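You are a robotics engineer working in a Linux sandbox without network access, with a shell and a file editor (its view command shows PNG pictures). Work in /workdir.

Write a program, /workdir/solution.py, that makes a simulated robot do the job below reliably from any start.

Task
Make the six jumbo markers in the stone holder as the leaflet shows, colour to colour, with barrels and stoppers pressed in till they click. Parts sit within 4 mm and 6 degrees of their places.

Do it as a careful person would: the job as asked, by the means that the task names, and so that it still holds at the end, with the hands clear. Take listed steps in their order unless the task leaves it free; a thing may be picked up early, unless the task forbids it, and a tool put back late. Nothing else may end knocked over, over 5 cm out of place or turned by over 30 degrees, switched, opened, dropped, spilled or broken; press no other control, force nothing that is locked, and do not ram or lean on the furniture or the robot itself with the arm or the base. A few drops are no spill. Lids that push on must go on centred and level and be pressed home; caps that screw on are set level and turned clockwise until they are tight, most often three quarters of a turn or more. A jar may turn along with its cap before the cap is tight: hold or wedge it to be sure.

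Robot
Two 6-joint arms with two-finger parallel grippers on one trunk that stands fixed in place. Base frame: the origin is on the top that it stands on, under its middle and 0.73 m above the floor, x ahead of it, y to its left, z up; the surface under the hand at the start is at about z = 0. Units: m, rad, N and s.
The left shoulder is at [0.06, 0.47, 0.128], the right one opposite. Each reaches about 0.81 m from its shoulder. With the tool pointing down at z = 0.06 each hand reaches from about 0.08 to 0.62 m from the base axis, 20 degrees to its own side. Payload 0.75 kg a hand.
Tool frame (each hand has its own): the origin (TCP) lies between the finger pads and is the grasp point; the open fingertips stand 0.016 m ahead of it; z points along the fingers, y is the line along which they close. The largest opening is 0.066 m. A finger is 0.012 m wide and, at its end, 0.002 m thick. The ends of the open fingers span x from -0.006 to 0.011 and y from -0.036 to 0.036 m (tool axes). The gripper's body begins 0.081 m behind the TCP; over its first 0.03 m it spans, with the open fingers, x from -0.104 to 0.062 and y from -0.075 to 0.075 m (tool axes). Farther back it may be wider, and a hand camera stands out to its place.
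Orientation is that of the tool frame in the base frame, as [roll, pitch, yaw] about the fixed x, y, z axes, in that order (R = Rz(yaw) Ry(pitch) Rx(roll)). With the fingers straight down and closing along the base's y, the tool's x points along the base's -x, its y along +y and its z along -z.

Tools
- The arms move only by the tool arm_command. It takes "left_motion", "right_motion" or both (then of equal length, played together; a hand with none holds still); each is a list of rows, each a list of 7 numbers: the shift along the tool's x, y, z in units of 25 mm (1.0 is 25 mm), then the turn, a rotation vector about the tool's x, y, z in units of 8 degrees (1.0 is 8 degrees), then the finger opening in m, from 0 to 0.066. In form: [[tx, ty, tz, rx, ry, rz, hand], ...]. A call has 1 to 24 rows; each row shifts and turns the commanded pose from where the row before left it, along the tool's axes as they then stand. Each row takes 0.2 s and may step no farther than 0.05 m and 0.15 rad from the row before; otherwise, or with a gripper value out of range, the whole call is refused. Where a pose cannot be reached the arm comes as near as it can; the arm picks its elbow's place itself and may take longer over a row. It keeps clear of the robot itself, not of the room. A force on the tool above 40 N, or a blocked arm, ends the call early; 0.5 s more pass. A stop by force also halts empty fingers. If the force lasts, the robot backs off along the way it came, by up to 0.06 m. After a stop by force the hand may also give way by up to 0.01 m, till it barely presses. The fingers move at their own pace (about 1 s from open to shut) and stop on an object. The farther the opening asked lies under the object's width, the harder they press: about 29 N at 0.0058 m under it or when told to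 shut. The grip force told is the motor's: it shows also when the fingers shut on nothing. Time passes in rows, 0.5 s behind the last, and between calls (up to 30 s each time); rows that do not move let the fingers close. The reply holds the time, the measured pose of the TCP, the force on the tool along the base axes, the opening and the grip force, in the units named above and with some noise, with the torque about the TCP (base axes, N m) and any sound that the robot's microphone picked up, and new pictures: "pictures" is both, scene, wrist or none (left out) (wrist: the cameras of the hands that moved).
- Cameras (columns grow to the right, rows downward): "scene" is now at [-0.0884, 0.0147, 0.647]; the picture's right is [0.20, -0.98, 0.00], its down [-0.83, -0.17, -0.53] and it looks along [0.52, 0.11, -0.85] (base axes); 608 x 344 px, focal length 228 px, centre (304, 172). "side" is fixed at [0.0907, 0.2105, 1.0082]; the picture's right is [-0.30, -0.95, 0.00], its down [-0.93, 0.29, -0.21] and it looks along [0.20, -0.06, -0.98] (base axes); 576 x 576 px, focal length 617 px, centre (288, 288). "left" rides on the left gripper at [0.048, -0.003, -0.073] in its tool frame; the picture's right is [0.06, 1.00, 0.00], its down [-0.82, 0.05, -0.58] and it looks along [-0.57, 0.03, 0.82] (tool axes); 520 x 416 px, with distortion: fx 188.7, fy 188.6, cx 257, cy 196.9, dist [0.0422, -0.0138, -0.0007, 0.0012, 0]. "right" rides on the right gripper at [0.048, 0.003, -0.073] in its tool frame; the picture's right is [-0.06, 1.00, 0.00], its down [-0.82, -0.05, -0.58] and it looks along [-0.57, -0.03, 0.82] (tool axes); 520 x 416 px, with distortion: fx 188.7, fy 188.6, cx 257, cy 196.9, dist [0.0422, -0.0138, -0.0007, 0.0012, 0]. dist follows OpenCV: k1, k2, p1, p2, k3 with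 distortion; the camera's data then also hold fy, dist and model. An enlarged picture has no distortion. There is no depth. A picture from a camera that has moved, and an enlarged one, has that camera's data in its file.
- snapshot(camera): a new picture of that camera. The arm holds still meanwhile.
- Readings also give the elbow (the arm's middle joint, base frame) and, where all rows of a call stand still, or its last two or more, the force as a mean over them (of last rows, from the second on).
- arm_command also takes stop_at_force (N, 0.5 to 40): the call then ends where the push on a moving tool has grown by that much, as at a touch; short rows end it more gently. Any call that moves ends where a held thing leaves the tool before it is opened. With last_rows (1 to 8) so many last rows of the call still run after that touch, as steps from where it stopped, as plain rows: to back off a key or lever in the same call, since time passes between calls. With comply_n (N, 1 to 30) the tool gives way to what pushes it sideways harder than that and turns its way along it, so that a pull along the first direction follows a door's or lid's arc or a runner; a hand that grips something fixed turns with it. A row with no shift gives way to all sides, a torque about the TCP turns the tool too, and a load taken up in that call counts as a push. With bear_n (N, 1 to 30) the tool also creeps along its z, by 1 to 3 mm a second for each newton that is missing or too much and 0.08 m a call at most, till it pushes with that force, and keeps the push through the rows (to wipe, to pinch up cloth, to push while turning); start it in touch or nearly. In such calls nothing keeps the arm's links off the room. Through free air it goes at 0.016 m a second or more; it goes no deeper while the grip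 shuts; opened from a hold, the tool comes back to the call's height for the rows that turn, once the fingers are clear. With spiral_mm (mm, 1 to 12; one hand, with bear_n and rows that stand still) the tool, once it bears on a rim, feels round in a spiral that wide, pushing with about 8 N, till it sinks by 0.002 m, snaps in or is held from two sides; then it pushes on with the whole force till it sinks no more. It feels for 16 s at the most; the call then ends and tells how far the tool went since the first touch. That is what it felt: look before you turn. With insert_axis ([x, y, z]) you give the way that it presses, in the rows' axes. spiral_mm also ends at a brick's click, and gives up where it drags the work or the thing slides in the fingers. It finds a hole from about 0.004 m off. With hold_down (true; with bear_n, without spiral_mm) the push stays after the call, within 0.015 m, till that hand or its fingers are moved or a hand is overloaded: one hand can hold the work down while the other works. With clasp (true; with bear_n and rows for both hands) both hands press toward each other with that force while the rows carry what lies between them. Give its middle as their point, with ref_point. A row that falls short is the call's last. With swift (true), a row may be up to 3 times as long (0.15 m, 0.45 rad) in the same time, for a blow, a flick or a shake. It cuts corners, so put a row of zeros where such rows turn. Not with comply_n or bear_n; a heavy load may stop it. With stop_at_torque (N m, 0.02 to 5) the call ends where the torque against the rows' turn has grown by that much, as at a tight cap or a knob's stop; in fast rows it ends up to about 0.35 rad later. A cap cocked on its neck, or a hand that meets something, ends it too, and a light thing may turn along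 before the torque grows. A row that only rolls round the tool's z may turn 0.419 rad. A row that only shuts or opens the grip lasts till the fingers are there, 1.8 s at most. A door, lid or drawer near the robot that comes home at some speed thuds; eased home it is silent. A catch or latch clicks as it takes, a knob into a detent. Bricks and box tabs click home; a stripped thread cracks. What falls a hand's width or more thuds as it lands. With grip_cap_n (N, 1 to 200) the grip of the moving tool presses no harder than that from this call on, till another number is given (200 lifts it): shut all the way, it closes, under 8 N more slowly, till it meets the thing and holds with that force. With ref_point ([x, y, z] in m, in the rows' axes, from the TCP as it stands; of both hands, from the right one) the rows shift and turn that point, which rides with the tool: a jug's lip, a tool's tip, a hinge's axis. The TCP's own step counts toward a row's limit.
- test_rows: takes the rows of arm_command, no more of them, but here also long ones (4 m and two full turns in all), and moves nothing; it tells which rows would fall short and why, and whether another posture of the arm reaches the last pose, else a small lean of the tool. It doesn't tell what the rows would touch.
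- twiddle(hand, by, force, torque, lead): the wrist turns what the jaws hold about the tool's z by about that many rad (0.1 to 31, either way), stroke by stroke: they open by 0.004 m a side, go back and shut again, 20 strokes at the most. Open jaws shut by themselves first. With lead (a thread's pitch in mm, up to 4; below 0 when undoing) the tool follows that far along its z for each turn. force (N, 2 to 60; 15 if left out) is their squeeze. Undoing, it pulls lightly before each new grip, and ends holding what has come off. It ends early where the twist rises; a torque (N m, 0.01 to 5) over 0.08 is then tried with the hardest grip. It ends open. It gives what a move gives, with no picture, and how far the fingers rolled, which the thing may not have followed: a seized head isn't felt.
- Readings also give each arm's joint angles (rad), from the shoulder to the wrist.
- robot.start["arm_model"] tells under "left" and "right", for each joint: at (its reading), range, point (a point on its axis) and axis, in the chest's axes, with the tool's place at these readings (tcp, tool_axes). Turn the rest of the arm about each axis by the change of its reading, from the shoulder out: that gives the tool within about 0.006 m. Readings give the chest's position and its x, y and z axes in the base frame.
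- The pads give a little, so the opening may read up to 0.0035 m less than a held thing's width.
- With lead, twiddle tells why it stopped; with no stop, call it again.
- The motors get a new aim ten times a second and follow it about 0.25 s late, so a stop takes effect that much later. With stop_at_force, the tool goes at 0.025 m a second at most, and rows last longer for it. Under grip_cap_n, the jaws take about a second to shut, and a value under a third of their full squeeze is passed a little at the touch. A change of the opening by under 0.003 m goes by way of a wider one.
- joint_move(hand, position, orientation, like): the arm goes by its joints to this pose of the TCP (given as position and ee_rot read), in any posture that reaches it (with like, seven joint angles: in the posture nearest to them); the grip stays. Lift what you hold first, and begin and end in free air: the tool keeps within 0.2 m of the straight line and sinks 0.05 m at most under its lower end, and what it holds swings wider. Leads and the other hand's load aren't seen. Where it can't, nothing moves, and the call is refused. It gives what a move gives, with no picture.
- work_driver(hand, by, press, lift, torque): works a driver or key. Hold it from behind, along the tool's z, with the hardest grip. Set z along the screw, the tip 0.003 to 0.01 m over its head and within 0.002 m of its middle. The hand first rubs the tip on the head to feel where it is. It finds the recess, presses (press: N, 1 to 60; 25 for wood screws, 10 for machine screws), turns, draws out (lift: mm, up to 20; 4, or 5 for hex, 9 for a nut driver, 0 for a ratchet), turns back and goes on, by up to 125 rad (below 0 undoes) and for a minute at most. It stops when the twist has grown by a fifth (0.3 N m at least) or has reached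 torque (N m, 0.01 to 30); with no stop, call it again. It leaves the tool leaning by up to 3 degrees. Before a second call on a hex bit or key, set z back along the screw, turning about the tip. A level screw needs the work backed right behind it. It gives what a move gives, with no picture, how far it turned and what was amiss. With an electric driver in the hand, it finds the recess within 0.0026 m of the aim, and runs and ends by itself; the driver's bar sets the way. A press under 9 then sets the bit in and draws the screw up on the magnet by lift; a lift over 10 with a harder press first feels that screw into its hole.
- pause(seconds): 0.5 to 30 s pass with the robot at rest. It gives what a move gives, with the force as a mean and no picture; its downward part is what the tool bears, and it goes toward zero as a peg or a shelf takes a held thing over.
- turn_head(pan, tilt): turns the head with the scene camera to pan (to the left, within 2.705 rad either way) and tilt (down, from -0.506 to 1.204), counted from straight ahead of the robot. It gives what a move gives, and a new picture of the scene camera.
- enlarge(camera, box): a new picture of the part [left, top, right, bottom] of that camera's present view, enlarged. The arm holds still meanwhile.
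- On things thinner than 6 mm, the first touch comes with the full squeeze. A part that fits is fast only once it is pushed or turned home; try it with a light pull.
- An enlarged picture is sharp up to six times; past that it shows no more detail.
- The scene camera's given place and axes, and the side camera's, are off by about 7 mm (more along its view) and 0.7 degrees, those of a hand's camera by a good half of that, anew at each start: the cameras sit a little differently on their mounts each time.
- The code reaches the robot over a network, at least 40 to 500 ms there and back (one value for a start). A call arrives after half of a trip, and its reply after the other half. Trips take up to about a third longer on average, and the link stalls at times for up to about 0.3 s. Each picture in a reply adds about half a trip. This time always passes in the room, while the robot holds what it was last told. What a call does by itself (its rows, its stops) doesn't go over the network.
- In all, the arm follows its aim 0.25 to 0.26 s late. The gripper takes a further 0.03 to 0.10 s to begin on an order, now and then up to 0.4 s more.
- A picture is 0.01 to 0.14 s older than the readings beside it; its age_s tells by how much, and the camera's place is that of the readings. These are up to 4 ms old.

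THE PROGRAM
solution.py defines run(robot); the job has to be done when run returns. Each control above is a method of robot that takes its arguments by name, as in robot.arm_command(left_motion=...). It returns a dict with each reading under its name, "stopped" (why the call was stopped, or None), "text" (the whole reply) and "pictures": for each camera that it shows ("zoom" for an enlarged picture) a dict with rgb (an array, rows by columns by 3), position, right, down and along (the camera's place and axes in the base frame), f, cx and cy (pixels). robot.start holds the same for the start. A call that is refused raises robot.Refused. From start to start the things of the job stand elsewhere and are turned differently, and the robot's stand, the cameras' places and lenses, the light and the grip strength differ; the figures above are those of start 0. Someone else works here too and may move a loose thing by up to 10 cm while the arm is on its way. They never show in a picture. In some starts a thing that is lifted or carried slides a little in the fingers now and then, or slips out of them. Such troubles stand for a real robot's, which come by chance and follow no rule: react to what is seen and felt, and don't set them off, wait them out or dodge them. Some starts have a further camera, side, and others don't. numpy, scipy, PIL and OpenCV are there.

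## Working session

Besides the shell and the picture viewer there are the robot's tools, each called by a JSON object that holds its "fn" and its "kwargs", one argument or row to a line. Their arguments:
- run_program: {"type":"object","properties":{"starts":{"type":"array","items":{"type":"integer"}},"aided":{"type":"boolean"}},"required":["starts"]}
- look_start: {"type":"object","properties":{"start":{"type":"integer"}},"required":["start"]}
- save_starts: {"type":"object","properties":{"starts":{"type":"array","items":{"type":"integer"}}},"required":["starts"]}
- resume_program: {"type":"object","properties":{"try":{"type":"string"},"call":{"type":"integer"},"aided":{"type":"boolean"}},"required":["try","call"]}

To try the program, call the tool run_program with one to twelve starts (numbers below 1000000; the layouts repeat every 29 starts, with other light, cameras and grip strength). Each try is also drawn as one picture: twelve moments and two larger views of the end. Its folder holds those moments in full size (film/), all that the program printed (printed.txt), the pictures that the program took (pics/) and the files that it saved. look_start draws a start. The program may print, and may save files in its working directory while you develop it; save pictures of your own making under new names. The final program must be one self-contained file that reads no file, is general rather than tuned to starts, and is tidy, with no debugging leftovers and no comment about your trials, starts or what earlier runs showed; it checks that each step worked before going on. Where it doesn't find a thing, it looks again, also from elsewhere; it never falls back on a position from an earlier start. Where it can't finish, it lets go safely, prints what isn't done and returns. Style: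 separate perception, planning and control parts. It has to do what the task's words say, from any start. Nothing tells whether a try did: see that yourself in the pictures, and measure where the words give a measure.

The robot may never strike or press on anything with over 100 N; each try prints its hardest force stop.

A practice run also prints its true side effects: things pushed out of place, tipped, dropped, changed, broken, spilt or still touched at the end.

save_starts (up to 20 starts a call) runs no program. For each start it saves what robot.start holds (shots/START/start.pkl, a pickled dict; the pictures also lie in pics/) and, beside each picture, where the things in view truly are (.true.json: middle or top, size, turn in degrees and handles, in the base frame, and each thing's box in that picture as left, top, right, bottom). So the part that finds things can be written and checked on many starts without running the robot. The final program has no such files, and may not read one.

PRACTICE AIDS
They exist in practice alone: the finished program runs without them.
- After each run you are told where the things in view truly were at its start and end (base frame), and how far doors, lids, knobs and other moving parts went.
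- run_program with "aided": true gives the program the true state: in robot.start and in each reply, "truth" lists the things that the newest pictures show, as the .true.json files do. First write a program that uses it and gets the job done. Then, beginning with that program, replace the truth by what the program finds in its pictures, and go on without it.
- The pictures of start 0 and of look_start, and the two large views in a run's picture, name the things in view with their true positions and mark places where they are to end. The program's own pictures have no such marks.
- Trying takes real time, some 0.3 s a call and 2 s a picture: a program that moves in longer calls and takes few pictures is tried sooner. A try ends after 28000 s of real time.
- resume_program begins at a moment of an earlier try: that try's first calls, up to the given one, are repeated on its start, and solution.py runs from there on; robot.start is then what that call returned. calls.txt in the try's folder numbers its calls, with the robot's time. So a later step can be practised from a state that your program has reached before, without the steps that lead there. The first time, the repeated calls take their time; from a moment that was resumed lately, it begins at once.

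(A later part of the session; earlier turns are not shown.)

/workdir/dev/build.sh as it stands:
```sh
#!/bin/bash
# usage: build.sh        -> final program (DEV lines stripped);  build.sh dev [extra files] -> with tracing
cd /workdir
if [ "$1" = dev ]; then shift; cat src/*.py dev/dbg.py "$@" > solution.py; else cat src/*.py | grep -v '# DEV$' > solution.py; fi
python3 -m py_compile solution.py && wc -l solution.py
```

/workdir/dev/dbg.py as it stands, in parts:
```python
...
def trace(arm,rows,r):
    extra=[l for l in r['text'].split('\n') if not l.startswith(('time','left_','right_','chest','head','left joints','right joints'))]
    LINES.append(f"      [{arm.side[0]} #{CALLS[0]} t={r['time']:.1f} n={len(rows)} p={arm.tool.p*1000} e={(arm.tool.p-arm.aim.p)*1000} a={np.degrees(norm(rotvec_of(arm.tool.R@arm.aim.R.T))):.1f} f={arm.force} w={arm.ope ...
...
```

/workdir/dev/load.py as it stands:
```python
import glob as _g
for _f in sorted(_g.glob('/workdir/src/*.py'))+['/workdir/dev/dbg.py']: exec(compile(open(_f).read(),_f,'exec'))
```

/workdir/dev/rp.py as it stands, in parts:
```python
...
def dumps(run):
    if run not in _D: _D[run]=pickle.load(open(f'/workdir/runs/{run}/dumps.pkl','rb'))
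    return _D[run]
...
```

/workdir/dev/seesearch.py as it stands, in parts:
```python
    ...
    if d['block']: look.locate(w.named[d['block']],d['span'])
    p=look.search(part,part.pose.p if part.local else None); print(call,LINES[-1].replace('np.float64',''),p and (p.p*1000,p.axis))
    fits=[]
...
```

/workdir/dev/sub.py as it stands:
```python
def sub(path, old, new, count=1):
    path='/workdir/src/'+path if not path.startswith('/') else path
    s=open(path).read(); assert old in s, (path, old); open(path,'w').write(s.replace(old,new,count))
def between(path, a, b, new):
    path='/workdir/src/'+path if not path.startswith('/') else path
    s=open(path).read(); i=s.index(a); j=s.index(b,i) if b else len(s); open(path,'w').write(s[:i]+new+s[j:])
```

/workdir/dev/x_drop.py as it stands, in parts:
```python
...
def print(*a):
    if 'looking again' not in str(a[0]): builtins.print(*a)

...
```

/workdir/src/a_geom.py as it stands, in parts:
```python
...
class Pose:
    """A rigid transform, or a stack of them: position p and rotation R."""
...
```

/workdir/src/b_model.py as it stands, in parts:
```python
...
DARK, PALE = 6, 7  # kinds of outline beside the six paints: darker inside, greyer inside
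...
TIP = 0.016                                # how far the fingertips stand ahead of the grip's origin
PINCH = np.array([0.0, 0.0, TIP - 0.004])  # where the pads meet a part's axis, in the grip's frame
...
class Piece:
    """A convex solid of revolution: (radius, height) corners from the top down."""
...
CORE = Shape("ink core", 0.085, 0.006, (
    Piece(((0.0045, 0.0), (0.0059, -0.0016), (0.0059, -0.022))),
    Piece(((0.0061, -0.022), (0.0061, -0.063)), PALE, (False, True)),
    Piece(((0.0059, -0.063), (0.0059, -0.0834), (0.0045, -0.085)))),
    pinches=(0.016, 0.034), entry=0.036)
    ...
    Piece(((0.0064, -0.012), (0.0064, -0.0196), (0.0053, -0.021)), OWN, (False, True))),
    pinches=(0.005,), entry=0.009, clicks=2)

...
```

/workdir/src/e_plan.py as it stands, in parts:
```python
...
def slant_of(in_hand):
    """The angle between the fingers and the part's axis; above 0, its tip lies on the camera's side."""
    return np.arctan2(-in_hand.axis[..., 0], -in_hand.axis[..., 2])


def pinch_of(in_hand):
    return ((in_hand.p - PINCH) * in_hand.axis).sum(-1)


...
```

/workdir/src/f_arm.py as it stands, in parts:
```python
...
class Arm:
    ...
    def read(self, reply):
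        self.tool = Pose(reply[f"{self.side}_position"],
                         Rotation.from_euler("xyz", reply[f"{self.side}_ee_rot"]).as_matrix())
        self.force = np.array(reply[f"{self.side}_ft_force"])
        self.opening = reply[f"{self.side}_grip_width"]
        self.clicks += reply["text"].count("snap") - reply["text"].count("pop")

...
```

```bash
cd /workdir; awk '/PUT yellow stopper/{f=1} /TAKE green stopper/{f=0} f' runs/026_start2013/trace.txt | grep -v '   loose' | grep -E 'depth|took|TAKE|PUT|SEATED|CLICKS|held|snap|pop' | sed 's/np.float64//g' | cut -c1-150 | head -120
```

```text
PUT yellow stopper left 0.2 final
    held kept yellow stopper 44 0.81 [-4.56  0.36  4.2 ] 33.08 [ 6.9   0.19 21.79]
    held moved yellow stopper 42 0.78 [-4.39  0.44  4.06] 32.42 [ 6.87  0.12 21.79]
    held kept yellow stopper 38 0.72 [-4.99  0.16  4.79] 33.31 [ 6.54  0.19 22.34]
    held moved yellow stopper 38 0.72 [-5.    0.05  4.79] 33.4 [ 6.56  0.22 22.32]
    held kept yellow stopper 23 0.51 [-4.98  0.16  4.79] 33.31 [ 6.55  0.19 22.34]
    held moved yellow stopper 22 0.5 [-2.84  0.01 -0.64] 33.13 [ 8.64  0.13 16.95]
  depth -2.1 push -0.6 tip [-0.85  0.01  2.08] top [-0.67 -0.26  2.07]
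  depth -1.2 push 1.2 tip [-0.32 -0.48  1.2 ] top [-0.24 -0.67  1.2 ]
  depth 0.5 push 1.4 tip [-0.52 -0.65 -0.49] top [-0.46 -0.79 -0.49]
  depth 4.6 push -0.1 tip [-0.44 -0.38 -4.6 ] top [-0.37 -0.58 -4.6 ]
  depth 5.2 push 3.8 tip [ 0.32 -1.25 -5.17] top [ 0.34 -1.3  -5.17]
  depth 5.3 push 6.7 tip [ 0.51 -1.37 -5.36] top [ 0.55 -1.41 -5.36]
  depth 5.5 push 8.4 tip [ 1.15 -1.36 -5.56] top [ 1.17 -1.4  -5.56]
  depth 5.6 push 13.1 tip [ 1.32 -1.2  -5.66] top [ 1.36 -1.21 -5.66]
  depth 5.7 push 14.4 tip [ 1.47 -1.06 -5.66] top [ 1.47 -1.1  -5.66]
  depth 6.0 push 17.1 tip [ 1.37 -0.56 -5.96] top [ 1.37 -0.6  -5.96]
  depth 6.0 push 18.6 tip [ 0.84  0.39 -5.99] top [ 0.93  0.22 -6.  ]
  depth 6.0 push 21.4 tip [ 1.2   0.05 -5.99] top [ 1.25 -0.09 -5.99]
  depth 5.9 push 23.6 tip [ 1.68 -1.03 -5.87] top [ 1.67 -1.1  -5.87]
  depth 5.3 push 3.9 tip [ 1.43 -1.27 -5.36] top [ 1.47 -1.3  -5.36]
  depth 5.4 push 7.5 tip [ 1.84 -1.69 -5.44] top [ 1.79 -1.62 -5.44]
  depth 5.4 push 7.8 tip [ 1.33 -1.44 -5.4 ] top [ 1.17 -1.25 -5.4 ]
  depth 5.5 push 11.4 tip [ 0.87 -0.51 -5.51] top [ 0.79 -0.33 -5.51]
  depth 5.7 push 13.3 tip [ 0.94 -0.14 -5.72] top [ 0.8  -0.02 -5.72]
  depth 5.6 push 15.3 tip [ 0.49 -0.7  -5.61] top [ 0.38 -0.54 -5.61]
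  depth 5.6 push 19.1 tip [ 0.61 -0.95 -5.6 ] top [ 0.48 -0.74 -5.6 ]
  depth 5.7 push 20.2 tip [ 0.71 -0.97 -5.7 ] top [ 0.58 -0.75 -5.7 ]
  depth 5.8 push 22.8 tip [ 0.94 -0.52 -5.81] top [ 0.9  -0.33 -5.81]
  depth 5.3 push 2.7 tip [ 0.81 -0.67 -5.26] top [ 0.85 -0.71 -5.26]
  depth 5.4 push 6.9 tip [ 1.87 -1.81 -5.43] top [ 1.78 -1.72 -5.43]
  depth 5.5 push 10.0 tip [ 1.87 -1.76 -5.5 ] top [ 1.71 -1.54 -5.5 ]
  depth 5.6 push 10.6 tip [ 1.4  -1.58 -5.6 ] top [ 1.27 -1.35 -5.6 ]
  depth 5.5 push 14.4 tip [ 0.94 -0.79 -5.5 ] top [ 0.84 -0.56 -5.5 ]
  depth 5.7 push 16.2 tip [ 1.13 -0.32 -5.71] top [ 1.07 -0.14 -5.71]
  depth 5.9 push 19.9 tip [ 1.19 -0.05 -5.92] top [ 1.08  0.07 -5.92]
  depth 5.9 push 19.8 tip [ 0.93 -0.02 -5.93] top [ 0.87  0.07 -5.93]
  depth 5.9 push 23.7 tip [ 0.99 -0.15 -5.92] top [ 0.88 -0.03 -5.92]
  SEATED yellow stopper [-23.86   3.03 152.62] [-0.02  0.02  1.  ]
CLICKS yellow stopper [2, 2, 1, 1, 1, 1] False
TAKE yellow stopper left 0.0 [0.23 0.15 0.15] [ 0.02 -0.02  1.  ]
  took yellow stopper [-2.81 -0.37  6.07] 25.654189244299634 [-0.43  0.   -0.9 ]
PUT yellow stopper left 0.0 final
    held kept yellow stopper 42 0.88 [-2.85  0.06  5.12] 27.83 [ 6.95 -0.11 23.69]
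    held kept yellow stopper 48 0.94 [-2.77 -0.03  5.26] 27.19 [ 6.82 -0.36 23.94]
    held kept yellow stopper 32 0.78 [-2.78 -0.03  5.26] 27.19 [ 6.82 -0.36 23.94]
  depth -2.5 push -0.2 tip [ 0.1  -0.23  2.46] top [ 0.06 -0.25  2.46]
  depth 0.3 push 0.2 tip [-0.12  0.6  -0.34] top [-0.14  0.56 -0.34]
  depth 3.0 push 0.3 tip [-0.2   0.27 -3.04] top [-0.24  0.25 -3.04]
  depth 5.4 push -0.5 tip [ 0.3   0.07 -5.44] top [ 0.26  0.05 -5.44]
  depth 6.7 push 3.5 tip [ 0.44 -1.42 -6.72] top [ 0.37 -1.29 -6.72]
  depth 7.0 push 8.6 tip [ 0.81 -2.67 -7.  ] top [ 0.7  -2.33 -6.99]
  depth 7.1 push 9.0 tip [ 0.64 -2.54 -7.1 ] top [ 0.5  -2.23 -7.09]
  depth 7.3 push 10.4 tip [-0.2 -0.9 -7.3] top [-0.39 -0.62 -7.29]
  depth 7.5 push 15.3 tip [-0.65 -0.77 -7.5 ] top [-0.81 -0.52 -7.5 ]
  depth 7.6 push 15.6 tip [-1.66  0.61 -7.53] top [-1.73  0.64 -7.53]
  depth 7.8 push 19.8 tip [-1.68 -0.37 -7.73] top [-1.74 -0.28 -7.72]
  depth 7.6 push 22.5 tip [-0.6  -2.37 -7.61] top [-0.72 -2.12 -7.6 ]
  depth 7.1 push 2.2 tip [-0.45 -2.01 -7.11] top [-0.52 -1.8  -7.11]
  depth 6.9 push 7.8 tip [ 0.71 -2.85 -6.98] top [ 0.51 -2.45 -6.98]
  depth 7.1 push 8.3 tip [ 0.39 -2.53 -7.08] top [ 0.29 -2.07 -7.08]
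  depth 7.1 push 10.5 tip [ 0.27 -1.18 -7.08] top [ 0.1  -0.76 -7.08]
  depth 7.2 push 15.2 tip [ 0.19 -1.17 -7.17] top [ 0.01 -0.67 -7.17]
  depth 7.5 push 16.6 tip [-0.08 -1.32 -7.48] top [-0.28 -0.86 -7.48]
  depth 7.4 push 19.6 tip [-1.   -1.43 -7.38] top [-1.11 -0.97 -7.38]
  depth 7.4 push 23.3 tip [-1.   -1.33 -7.38] top [-1.11 -0.87 -7.38]
  depth 7.0 push 4.2 tip [-1.24 -0.61 -7.01] top [-1.31 -0.4  -7.01]
  depth 7.3 push 5.7 tip [-0.28 -2.29 -7.29] top [-0.41 -1.94 -7.29]
  depth 7.4 push 9.1 tip [ 0.14 -2.8  -7.38] top [ 0.   -2.36 -7.38]
  depth 7.3 push 13.2 tip [ 0.66 -2.39 -7.37] top [ 0.51 -1.87 -7.37]
  depth 7.3 push 14.0 tip [ 0.85 -1.96 -7.37] top [ 0.63 -1.47 -7.37]
  depth 7.5 push 18.1 tip [ 0.77 -1.59 -7.48] top [ 0.54 -1.15 -7.48]
  depth 7.7 push 20.3 tip [-0.72 -1.18 -7.69] top [-0.81 -0.75 -7.69]
  depth 7.7 push 24.8 tip [-0.84 -1.16 -7.69] top [-0.92 -0.75 -7.69]
  SEATED yellow stopper [-20.89   3.57 152.39] [-0.01  0.03  1.  ]
CLICKS yellow stopper [2, 2, 1, 1, 1, 1] False
TAKE yellow stopper left 0.0 [0.22 0.15 0.15] [ 0.   -0.03  1.  ]
  took yellow stopper [-2.41  0.29  7.23] 26.329685124687636 [-0.44  0.   -0.9 ]
PUT yellow stopper left 0.0 final
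    held kept yellow stopper 48 0.87 [-1.8   0.05  6.35] 27.46 [ 7.88  0.04 24.99]
    held kept yellow stopper 47 0.85 [-1.89  0.1   6.47] 27.98 [ 7.96 -0.28 25.01]
    held kept yellow stopper 37 0.86 [-1.89  0.1   6.47] 27.98 [ 7.96 -0.28 25.01]
  depth -2.0 push 0.2 tip [0.03 0.07 2.02] top [-0.04  0.39  2.02]
  depth -0.1 push -0.3 tip [-0.01  0.31  0.13] top [-0.12  0.67  0.13]
  depth 0.5 push -0.2 tip [ 0.45 -0.51 -0.46] top [ 0.29 -0.06 -0.46]
  depth 2.9 push 0.8 tip [-0.22 -0.16 -2.85] top [-0.4   0.33 -2.85]
  depth 5.8 push 1.3 tip [-0.23  0.04 -5.75] top [-0.41  0.53 -5.75]
  depth 7.8 push 2.4 tip [ 0.41 -1.57 -7.84] top [ 0.2  -1.   -7.84]
      [l #873 t=949.3 n=1 p=[218.2 149.  158.3] e=[ 0.16 -3.    6.79] a=1.2 f=[ 0.8 -1.   9.6] w=17.3]  heard: snap
  depth 8.7 push 7.6 tip [ 0.9  -1.98 -8.73] top [ 0.63 -1.33 -8.73]
  SEATED yellow stopper [-20.23   2.77 152.22] [0.   0.03 1.  ]
CLICKS yellow stopper [2, 2, 2, 1, 1, 1] True
```

```bash
cd /workdir; cat src/e_plan.py
```

```text
# ======================================================================================
# Planning: the arm, the grasp and the way
# ======================================================================================

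UPPER_ARM, FOREARM, WRIST_TO_TCP = 0.306, 0.300, 0.200
REACH = 0.590               # of the wrist from the shoulder, a little short of the stretched arm
WRIST_PITCH = (0.32, 2.08)  # clear of the straight wrist and of the joint's stop
WRIST_ROLL = 2.6
LENS = np.array([0.046, 0.0, -0.074])
HOVER = 0.035               # the gap at which a hand first looks at what it is to take or enter
SPINS = turn(np.radians(np.arange(0, 360, 10))[:, None] * UP)
SLANTS = np.radians([-140, -125, -110, -90, -70, -55, -30, -15, 0, 10, 18, 26, 34, 42, 49, 55, 61, 75, 90, 110, 125, 140])
BEST_SLANT = {BARREL: 0.35, CORE: 0.55, STOPPER: 0.5}
RELAY_COST = 3.0            # of setting a part down and taking it again
LEEWAY = 0.003              # how far off its middle a loose part may be gripped, to keep the fingers off its neighbour


class Linkage:
    """An arm's geometry, and how its grip truly lies from where the readings put the TCP.

    A posture is the arm's heading, the slopes of upper arm and forearm and the wrist's roll, pitch and roll.
    """

    def __init__(self, shoulder):
        self.shoulder = shoulder
        self.offset, self.grip_in_tool = np.zeros(3), Pose((0.0029, 0.0, 0.0008))
        self.sightings = []  # each a sensitivity and the error that was seen, scaled by how sure that is

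    def grip(self, tool):
        return (tool @ self.grip_in_tool).shifted(self.offset)

    def tool(self, grip):
        return grip.shifted(-self.offset) @ self.grip_in_tool.inverse()

    def sensitivity(self, grip):
        """How the grip shifts and turns with likely errors of the joints, of the world's frame and of its own origin."""
        _, (elbow,), (wrist,) = self.frames(self.postures(grip[None])[0])
        across, forearm = unit(np.cross(UP, wrist - self.shoulder)), unit(wrist - elbow)
        hinges = [(self.shoulder, 0.01 * UP), (self.shoulder, 0.01 * across), (elbow, 0.01 * across),
                  (wrist, 0.04 * forearm), (wrist, 0.04 * unit(np.cross(forearm, grip.axis))), (wrist, 0.05 * grip.axis)]
        hinges += [(MIDDLE, 0.01 * axis) for axis in np.eye(3)]
        return np.transpose([np.r_[np.cross(axis, grip.p - point), axis] for point, axis in hinges]
                            + [np.r_[shift, 0, 0, 0] for shift in (*0.01 * np.eye(3), *0.003 * grip.R.T)])

    def correct(self, tool, grip, weight):
        """Take in that the grip was seen at this pose while the readings gave that tool pose."""
        self.grip_in_tool.R = tool.R.T @ grip.R
        self.offset = grip.p - tool(self.grip_in_tool.p)
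        error = np.r_[self.offset, rotvec_of(grip.R @ tool.R.T)]
        self.sightings.append(np.c_[self.sensitivity(grip), error] * weight / np.repeat([[0.0015], [0.007]], 3, axis=0))

    def expect(self, grip):
        """Take on the error that the sightings so far foretell near this grip pose."""
        if self.sightings:
            rows = np.vstack(self.sightings[-40:])
            ways, seen = rows[:, :-1], rows[:, -1]
            error = self.sensitivity(grip) @ np.linalg.solve(ways.T @ ways + np.eye(ways.shape[1]), ways.T @ seen)
            self.offset, self.grip_in_tool.R = error[:3], turn(grip.R.T @ error[3:])

    @staticmethod
    def forearm_frames(heading, slope):
        return Rotation.from_euler("ZY", np.c_[heading, np.pi / 2 - slope])

    def postures(self, grips):
        """The nearest postures within the arm's limits, and the strain in each (infinite where it falls short)."""
        tools = self.tool(grips)
        x, y, height = (tools.p - WRIST_TO_TCP * tools.axis - self.shoulder).T
        wanted = norm([x, y, height], axis=0)
        span = np.clip(wanted, 0.16, REACH)
        slope, heading = np.arcsin(np.clip(height / span, -1, 1)), np.arctan2(y, x)
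        upper = slope + np.arccos((UPPER_ARM ** 2 + span ** 2 - FOREARM ** 2) / (2 * UPPER_ARM * span))
        fore = slope - np.arccos((FOREARM ** 2 + span ** 2 - UPPER_ARM ** 2) / (2 * FOREARM * span))
        wrist = self.forearm_frames(heading, fore).as_matrix().swapaxes(1, 2) @ tools.R
        roll, spin = np.arctan2(wrist[:, 1, 2], wrist[:, 0, 2]), np.arctan2(wrist[:, 2, 1], -wrist[:, 2, 0])
        pitch = np.arccos(np.clip(wrist[:, 2, 2], -1, 1))
        allowed = np.clip(pitch, *WRIST_PITCH)
        strain = (1.5 * excess(span, 0.49, REACH) + excess(pitch, 0.7, WRIST_PITCH[0]) + excess(pitch, 1.85, WRIST_PITCH[1])
                  + excess(np.hypot(x, y), 0.14, 0.07) + 0.2 * roll ** 2 + 0.1 * spin ** 2)
        short = (span != wanted) | (pitch != allowed) | (abs(roll) > 2.0) | (abs(spin) > WRIST_ROLL) | (abs(heading) > 2.0)
        return np.c_[heading, upper, fore, roll, allowed, spin], np.where(short, np.inf, strain)

    def frames(self, postures):
        """The grip's pose, the elbow and the wrist in each posture."""
        heading, upper, fore = postures.T[:3]
        forearm = self.forearm_frames(heading, fore)
        elbow = self.shoulder + UPPER_ARM * self.forearm_frames(heading, upper).apply(UP)
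        wrist = elbow + FOREARM * forearm.apply(UP)
        R = (forearm * Rotation.from_euler("ZYZ", postures[:, 3:])).as_matrix()
        return self.grip(Pose(wrist + WRIST_TO_TCP * R[..., 2], R)), elbow, wrist


def excess(value, harmless, limit):
    """A cost that grows from 0 at a harmless value to 1 at the limit."""
    return np.maximum((value - harmless) / (limit - harmless), 0.0) ** 2


def gripper_hull(*openings):
    """Points on the gripper in the grip's frame, each with the room that it needs as a fourth column."""
    points = []
    for back in (0.0, 0.006, 0.012, 0.02, 0.028, 0.038, 0.048, 0.06, 0.075):
        grown = min(back, 0.06)
        half, thickness = max(0.006, 0.005 + 0.38 * grown), 0.002 + 0.43 * grown
        points += [(x, side * (opening / 2 + y), TIP - back, 0.0015 + 0.08 * back) for side in (-1, 1)
                   for opening in openings for x in np.linspace(-half, half, 3) for y in (0.0, thickness)]
    for box in (((-0.021, 0.021), (-0.075, 0.075), (-0.098, -0.073)),    # the fingers' rail
                ((0.038, 0.061), (-0.012, 0.012), (-0.095, -0.072)),     # the hand's camera
                ((-0.107, -0.06), (-0.025, 0.025), (-0.115, -0.092)),    # the bracket opposite
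                ((-0.125, -0.04), (-0.025, 0.025), (-0.14, -0.12))):
        xs, ys, zs = (np.linspace(low, high, 1 + int(np.ceil((high - low) / 0.025))) for low, high in box)
        points += [(x, y, z, 0.009) for x in xs for y in ys for z in zs]
    return np.array(points + [(0.0, 0.0, z, 0.048) for z in (-0.14, -0.17, -0.2)])


def part_hull(shape, pose):
    heights = np.arange(0.005, shape.length, 0.008)
    return np.c_[pose(-heights[:, None] * UP), np.full(len(heights), shape.radius)]


class Obstacles:
    """All that an arm must keep clear of, as boxes with their upright edges rounded."""

    def __init__(self, world, linkages, but=()):
        self.solids = []
        for part in world.located():
            if part not in but:
                radius, length = part.shape.radius, part.shape.length
                self.add(part.pose @ Pose(-length / 2 * UP), (radius, radius, length / 2), radius)
        for block in world.blocks():
            self.add(block.pose @ Pose(block.size[2] / 2 * UP), np.array(block.size) / 2, 0.0)
        self.add(Pose((-0.1, 0.0, 0.66)), (0.1, 0.1, 0.09), 0.1)   # the head
        self.add(Pose((-0.07, 0.0, 0.0)), (0.115, 0.045, 0.7), 0.045)  # its pole, which leans back
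        self.add(Pose(), (0.07, 0.07, 0.03), 0.07)                 # the pole's foot
        for linkage in linkages:
            self.add(Pose(linkage.shoulder * LEVEL), (0.075, 0.075, 0.16), 0.075)
            self.add(Pose(linkage.shoulder * LEVEL), (0.105, 0.105, 0.02), 0.105)
        if world.leaflet is not None:
            left, right = world.leaflet
            back = unit(np.cross(left - right, UP))
            sheet = Pose((left + right) / 2, attitude(np.cos(0.4) * UP + np.sin(0.4) * back))
            self.add(sheet @ Pose((0.1, 0.0, 0.1)), (0.1, norm(left - right) / 2 + 0.01, 0.2), 0.0)

    def add(self, pose, half, rounding):
        self.solids.append((pose, np.array(half) - rounding * LEVEL, rounding))

    def distance(self, points, most=0.1):
        """How far each point is from the nearest solid, up to most."""
        flat = points.reshape(-1, 3)
        nearest = np.full(len(flat), most)
        x, y, z = (np.ascontiguousarray(c) for c in flat.T)
        for pose, half, rounding in self.solids:
            low, high = (pose.p + sign * (abs(pose.R) @ half + rounding + most) for sign in (-1, 1))
            near = np.flatnonzero((x > low[0]) & (x < high[0]) & (y > low[1]) & (y < high[1]) & (z < high[2]))
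            a, b, c = (abs((flat[near] - pose.p) @ pose.R) - half).T
            side = np.hypot(np.maximum(a, 0), np.maximum(b, 0)) + np.minimum(np.maximum(a, b), 0) - rounding
            gap = np.hypot(np.maximum(side, 0), np.maximum(c, 0)) + np.minimum(np.maximum(side, c), 0)
            nearest[near] = np.minimum(nearest[near], gap)
        return nearest.reshape(points.shape[:-1])

    def clearance(self, linkage, postures, hull):
        """The least room to spare round the hand and the forearm in each posture."""
        grips, elbow, wrist = linkage.frames(postures)
        hand = hull[:, :3] @ grips.R.swapaxes(1, 2) + grips.p[:, None]
        forearm = wrist[:, None] + np.linspace(0.1, 1, 7)[:, None] * (elbow - wrist)[:, None]
        return np.minimum((np.minimum(self.distance(hand, 0.085), hand[..., 2] + 0.004) - hull[:, 3]).min(1),
                          self.distance(forearm).min(1) - 0.055)


def working_opening(shape):
    return 2 * shape.radius + 0.015


def holds(shape):
    """The ways to hold a part, as its poses in the grip's frame: each depth of pinch with each slant."""
    R = np.tile(turn((np.pi + SLANTS)[:, None] * [0.0, 1.0, 0.0]), (len(shape.pinches), 1, 1))
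    return Pose(PINCH + np.repeat(shape.pinches, len(SLANTS))[:, None] * R[..., 2], R)


def slant_of(in_hand):
    """The angle between the fingers and the part's axis; above 0, its tip lies on the camera's side."""
    return np.arctan2(-in_hand.axis[..., 0], -in_hand.axis[..., 2])


def pinch_of(in_hand):
    return ((in_hand.p - PINCH) * in_hand.axis).sum(-1)


def clearing_lift(shape, pose, in_hand):
    """How far the hand must rise from gripping a part till the fingertips are clear of it."""
    return 0.006 + pinch_of(in_hand) * max(pose.axis[2], 0.0) + shape.radius * norm(pose.axis[:2])


def least_room(part):
    """The room that a grip must leave. The more often a part could not be had, the more of the margin is given up."""
    return -0.001 * min(1 + len(part.not_at), 4)


@dataclass
class Move:
    """A plan to take a part with one arm and set it into a seat."""
    cost: float
    side: str
    grip: Pose
    seat: Seat


class Planner:
    def __init__(self, world, linkages):
        self.world, self.linkages = world, linkages

    def obstacles(self, *but):
        return Obstacles(self.world, self.linkages.values(), but)

    def best_grips(self, side, part, pose, in_hand, rise, host, failed, asides=(0.0,)):
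        """For each way of holding a part at this pose: the cost of the best grip pose, and that pose.

        The hand has to be able to come straight down from rise above, and to see the part on the way.
        It may keep aside by any of these distances along its x. Grips like those of the failed moves cost more.
        """
        linkage, obstacles, count = self.linkages[side], self.obstacles(part, host), len(in_hand.p)
        spun = Pose(np.tile(pose.p, (len(SPINS), 1)), attitude(pose.axis) @ SPINS)
        ways, spins = np.divmod(np.arange(count * len(SPINS)), len(SPINS))
        grips, rises = spun[spins] @ in_hand[ways].inverse(), (rise + np.zeros(count))[ways, None] * UP
        cost = np.where((grips.axis[:, 2] < -0.42) & (abs(grips.R[:, 2, 1]) < 0.15), 0.0, np.inf)
        lever = abs(pinch_of(in_hand) - part.shape.length / 2) * norm(pose.axis[:2])  # its weight would turn it in the pads
        cost += 3.0 * excess(lever, 0.03, 0.05)[ways]
        for move in failed:
            cost += 2.0 * (move.side == side) * np.exp(-(norm(grips.R - move.grip.R, axis=(1, 2)) / 0.6) ** 2)
        hull = gripper_hull(2 * part.shape.radius, working_opening(part.shape))
        for share, weight in ((0.0, 1.0), (1.0, 0.3), (0.5, 0.0)):
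            live = np.flatnonzero(np.isfinite(cost))
            if not len(live):
                break
            postures, strain = linkage.postures(grips[live].shifted(share * rises[live]))
            fine = np.isfinite(strain)
            room = np.full(len(live), -1.0)
            if fine.any():
                room[fine] = np.max([obstacles.clearance(linkage, postures[fine], hull + (aside, 0, 0, 0)) - abs(aside) / 4
                                     for aside in asides], axis=0)
            cramp = 1.5 * excess(room, 0.01, 0.0) + excess(room, 0.001, 0.0)
            cost[live] += np.where(room < least_room(part), np.inf, weight * np.where(fine, strain, 0) + cramp)
        live = np.flatnonzero(np.isfinite(cost))
        watched = host.pose.p - 0.008 * UP if host else grips[live](PINCH)
        sight = watched + np.linspace(0.1, 0.8, 12)[:, None, None] * (grips[live](LENS) + rises[live] / 2 - watched)
        cost[live] += 2.0 * (obstacles.distance(sight, 0.01).min(0) < 0.003)
        best = cost.reshape(count, -1).argmin(1) + np.arange(count) * len(SPINS)
        return cost[best], grips[best]

    def setting_grips(self, side, part, seat, in_hand):
        """Like best_grips, for setting a part into a seat. The camera has to see its tip and the hole."""
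        failed = [move for move in part.failed_puts[1:] if norm(move.seat.pose.p - seat.pose.p) < 0.02]  # one miss is chance
        cost, grips = self.best_grips(side, part, seat.pose, in_hand, seat.depth + HOVER, seat.host, failed)
        slant, sight = slant_of(in_hand), in_hand(part.shape.tip - HOVER * UP) - LENS
        cost = cost + excess(abs(slant), 0.3, 0.0)
        if seat.depth:
            cost = (cost + ((slant - BEST_SLANT[part.shape]) / 0.4) ** 2 + 6 * excess(slant, 0.3, 0.0)
                    + 4 * excess(np.arctan2(sight[:, 0], sight[:, 2]), 0.1, 0.18)
                    + 0.6 * np.searchsorted((0.025, 0.06), pinch_of(in_hand)))
        return np.where(cost < 30.0, cost, np.inf), grips

    def free_spots(self, part):
        """A few bare spots of the table with room for a part, between the arms if possible."""
        spots = self.world.bare_spots
        spots = spots[self.obstacles(part).distance(spots, 0.2) > 0.045 + part.shape.length / 2]
        spots = spots[np.argsort(norm(spots - MIDDLE, axis=1))]
        chosen = []
        for spot in spots:
            if len(chosen) < 8 and all(norm(spot - other) > 0.07 for other in chosen):
                chosen.append(spot)
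        return chosen

    def interim_seats(self, part):
        """Places to set a part down on the way: first those where it stands, then those where it lies."""
        spots = self.free_spots(part)
        upright = [Seat(resting(STOPPER, spot, axis)) for axis in (UP, -UP) for spot in spots if part.shape is STOPPER]
        lying = [Seat(resting(part.shape, spot, axis)) for spot in spots for axis in level_directions(8)]
        return self.world.rack_seats(part) + upright, lying

    def plan(self, part):
        """The best move that brings a part into its marker, or to where the next move can; None if there is none."""
        sides, final, ways = list(self.linkages), self.world.final_seat(part), holds(part.shape)
        rise = clearing_lift(part.shape, part.pose, ways) + HOVER
        host = final.host if part.block is final.block else None
        asides = (0.0,) if part.block else (0.0, LEEWAY, -LEEWAY)
        taking = {side: self.best_grips(side, part, part.pose, ways, rise, host, part.failed_takes, asides) for side in sides}
        fitting = {side: self.setting_grips(side, part, final, ways)[0] for side in sides}

        def move_to(seat, setting, further):
            total = np.array([taking[side][0] + setting[side] for side in sides])
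            arm, way = np.unravel_index(total.argmin(), total.shape)
            return Move(total.min() + further, sides[arm], taking[sides[arm]][1][way], seat)

        best = move_to(final, fitting, 0.0)
        least = min(taking[side][0].min() for side in sides) + min(fitting[side].min() for side in sides) + RELAY_COST
        for seats in self.interim_seats(part):
            for seat in seats:
                if best.cost <= least + 1.0:
                    break
                setting = {side: self.setting_grips(side, part, seat, ways)[0] for side in sides}
                further = min((setting[side] + fitting[side]).min() for side in sides) + RELAY_COST
                best = min(best, move_to(seat, setting, further), key=lambda move: move.cost)
            least += 3.0
        return best if np.isfinite(best.cost) else None

    def eased(self, side, part, grip):
        """A grip on a loose part, shifted and turned a little where that gives the fingers more room; and that room."""
        linkage, steps = self.linkages[side], lattice((1.0, 0.5), (1.0, 0.5))
        turned = Pose(R=turn(0.1 * steps[:, :1] * UP) @ grip.R)
        grips = turned.shifted(grip(PINCH) - turned(PINCH) + LEEWAY * steps[:, 1:] * grip.R[:, 0])
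        postures, strain = linkage.postures(grips)
        hull = gripper_hull(2 * part.shape.radius, working_opening(part.shape))
        room = np.where(np.isfinite(strain), self.obstacles(part).clearance(linkage, postures, hull), -1.0)
        best = np.argmax(np.minimum(room, 0.005) - 0.0005 * norm(steps, axis=1))
        note("  eased", steps[best], room[best] * 1000, room[len(room) // 2] * 1000)  # DEV
        return grips[best], room[best]

    def plan_held(self, side, part, in_hand, seats):
        """The best move into one of these seats for a part as it is held, or None."""
        options = [(*self.setting_grips(side, part, seat, in_hand[None]), seat) for seat in seats]
        return min((Move(cost[0], side, grips[0], seat) for cost, grips, seat in options if np.isfinite(cost[0])),
                   key=lambda move: move.cost, default=None)

    def pointing_at(self, side, spot, distance, tilt):
        """The grip pose that points at a spot from this far, tilted away from the arm's shoulder."""
        outward = unit((spot - self.linkages[side].shoulder) * LEVEL)
        axis = np.sin(tilt) * outward - np.cos(tilt) * UP
        return Pose(spot - distance * axis, attitude(axis))

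    def nearer_side(self, spot):
        return min(self.linkages, key=lambda side: norm(spot - self.linkages[side].shoulder))

    def search_spots(self, part):
        """Spots from which to look over the whole table: first one arm's and the nearest to where a part was."""
        first = self.nearer_side(part.last_seen)
        spots = lattice((0.18, 0.18), (0.54, 0.18), (0.0, 1.0)) + (0.22, 0.0, 0.0)
        spots = [spot for spot in spots if all(norm((spot - arm.shoulder) * LEVEL) > 0.17 for arm in self.linkages.values())]
        return sorted([part.last_seen * LEVEL] + spots,
                      key=lambda spot: norm(spot - part.last_seen) + (self.nearer_side(spot) != first))

    def vantage(self, side, grip, hull):
        """A pose not far back along the fingers that has plenty of room all round."""
        linkage, distances = self.linkages[side], np.arange(0.015, 0.3, 0.02)
        postures, _ = linkage.postures(grip.shifted(-distances[:, None] * grip.axis))
        room = self.obstacles().clearance(linkage, postures, hull)
        return linkage.frames(postures)[0][np.argmax(np.minimum(room, 0.03) - 0.05 * distances)]

    def route(self, side, start, goal, hull):
        """The grip's poses along the lowest clear way from start to goal, in three legs: up, across and down."""
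        linkage, obstacles, best = self.linkages[side], self.obstacles(), None
        for extra in np.arange(0.0, 0.2, 0.025):
            height = max(start.p[2], goal.p[2]) + extra
            up, down = (linkage.postures(end.shifted(np.linspace(
                0.0, height - end.p[2], 2 + int((height - end.p[2]) / 0.03))[:, None] * UP))[0] for end in (start, goal))
            legs = [up, np.linspace(up[-1], down[-1], 2 + int(abs(up[-1] - down[-1]).max() / 0.07)), down[::-1]]
            postures = np.vstack(legs)
            places = linkage.frames(postures)[0].p
            aside = np.minimum(*(norm((places - end.p) * LEVEL, axis=1) for end in (start, goal)))
            spare = obstacles.clearance(linkage, postures, hull) - np.minimum(aside, 0.025)
            spare = spare[aside > 0.002].min(initial=0.0)
            if best is None or spare > best[0] + 0.002:
                best = spare, legs
            if spare >= 0.0:
                break
        return [linkage.frames(leg)[0] for leg in best[1] if abs(leg[-1] - leg[0]).max() > 0.003]
```

```bash
cd /workdir; export OMP_NUM_THREADS=1 OPENBLAS_NUM_THREADS=1; cat > /tmp/pinch.py <<'E'
exec(open('/workdir/dev/rp.py').read())
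rows=[]
for run in sorted(os.listdir('/workdir/runs')):
    if run[:3] not in ('019','022','025','026'): continue
    L=open(f'/workdir/runs/{run}/trace.txt').read().split('\n'); D={d['call']:d for d in dumps(run)}; cur=None; took=None
    for l in L:
        if l.startswith('  took'): took='next'; cur=None
        if l.startswith('  LOOK'):
            d=D.get(int(l.split()[1][1:]))
            if not d: continue
            if d['held'] and took=='next': took=Pose(*d['in_hand'])
            if d['held'] and d['settled'] and d['held'].endswith('stopper'):
                h=Pose(*d['in_hand']); cur=dict(run=run,call=d['call'],pinch=pinch_of(h)*1000,taken=pinch_of(took)*1000,slant=np.degrees(slant_of(h)),off=np.cross(h.p-PINCH,h.axis)[1]*1000,snap=False,p=0); rows.append(cur)
                tips=np.array([[0.005,0,TIP],[-0.005,0,TIP]]); cur['low']=((h.p-tips)@h.axis).max()*1000
        if cur:
            if 'snap' in l: cur['snap']=True
            if l.startswith('  depth'): cur['p']=max(cur['p'],float(l.split()[3]))
            if l.startswith(('  SEATED','TROUBLE','REPLAN')): cur=None
print(len(rows))
for f in('pinch','taken','off','low'): print(f,np.percentile([r[f] for r in rows],[0,2,10,50,90,98,100]))
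for a in np.arange(6,17,1):
    R=[r for r in rows if a<=r['low']<a+1]
    if R: print(a,len(R),'noclick',sum(not r['snap'] for r in R),'hard',sum(r['p']>14 for r in R),'median f',np.median([r['p'] for r in R]))
E
python3 /tmp/pinch.py
```

```text
258
pinch [-0.97  1.03  3.27  5.34  7.35  8.75 10.9 ]
taken [3.3  3.86 4.32 5.52 7.24 8.06 8.76]
off [-7.21 -5.26 -3.44 -0.58  1.68  2.77  4.1 ]
low [ 3.91  6.88  8.96 11.34 13.39 14.93 16.73]
6 4 noclick 0 hard 0 median f 3.1500000000000004
7 5 noclick 0 hard 0 median f 4.6
8 15 noclick 0 hard 0 median f 5.0
9 40 noclick 2 hard 0 median f 4.75
10 45 noclick 0 hard 1 median f 4.1
11 61 noclick 1 hard 0 median f 4.3
12 50 noclick 5 hard 7 median f 6.85
13 22 noclick 5 hard 7 median f 10.05
14 10 noclick 3 hard 6 median f 21.6
15 2 noclick 1 hard 1 median f 11.5
16 1 noclick 1 hard 0 median f 6.3
```

```bash
cd /workdir; python3 - <<'E'
exec(open('dev/sub.py').read())
sub('b_model.py','''    Piece(((0.0045, 0.0), (0.0059, -0.0016), (0.0059, -0.022))),
    Piece(((0.0061, -0.022), (0.0061, -0.063)), PALE, (False, True)),
    Piece(((0.0059, -0.063), (0.0059, -0.0834), (0.0045, -0.085)))),''','''    Piece(((0.0047, 0.0), (0.0061, -0.0016), (0.0061, -0.022))),
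    Piece(((0.0063, -0.022), (0.0063, -0.063)), PALE, (False, True)),
    Piece(((0.0061, -0.063), (0.0061, -0.0834), (0.0047, -0.085)))),''')
sub('b_model.py','pinches=(0.005,), entry=0.009','pinches=(0.004,), entry=0.009')
E
dev/build.sh dev; mkdir -p old/src_027 && cp src/*.py old/src_027/; python3 -c "print([(n,n%29) for n in range(2024,2040)])"
```

```text
2198 solution.py
[(2024, 23), (2025, 24), (2026, 25), (2027, 26), (2028, 27), (2029, 28), (2030, 0), (2031, 1), (2032, 2), (2033, 3), (2034, 4), (2035, 5), (2036, 6), (2037, 7), (2038, 8), (2039, 9)]
```

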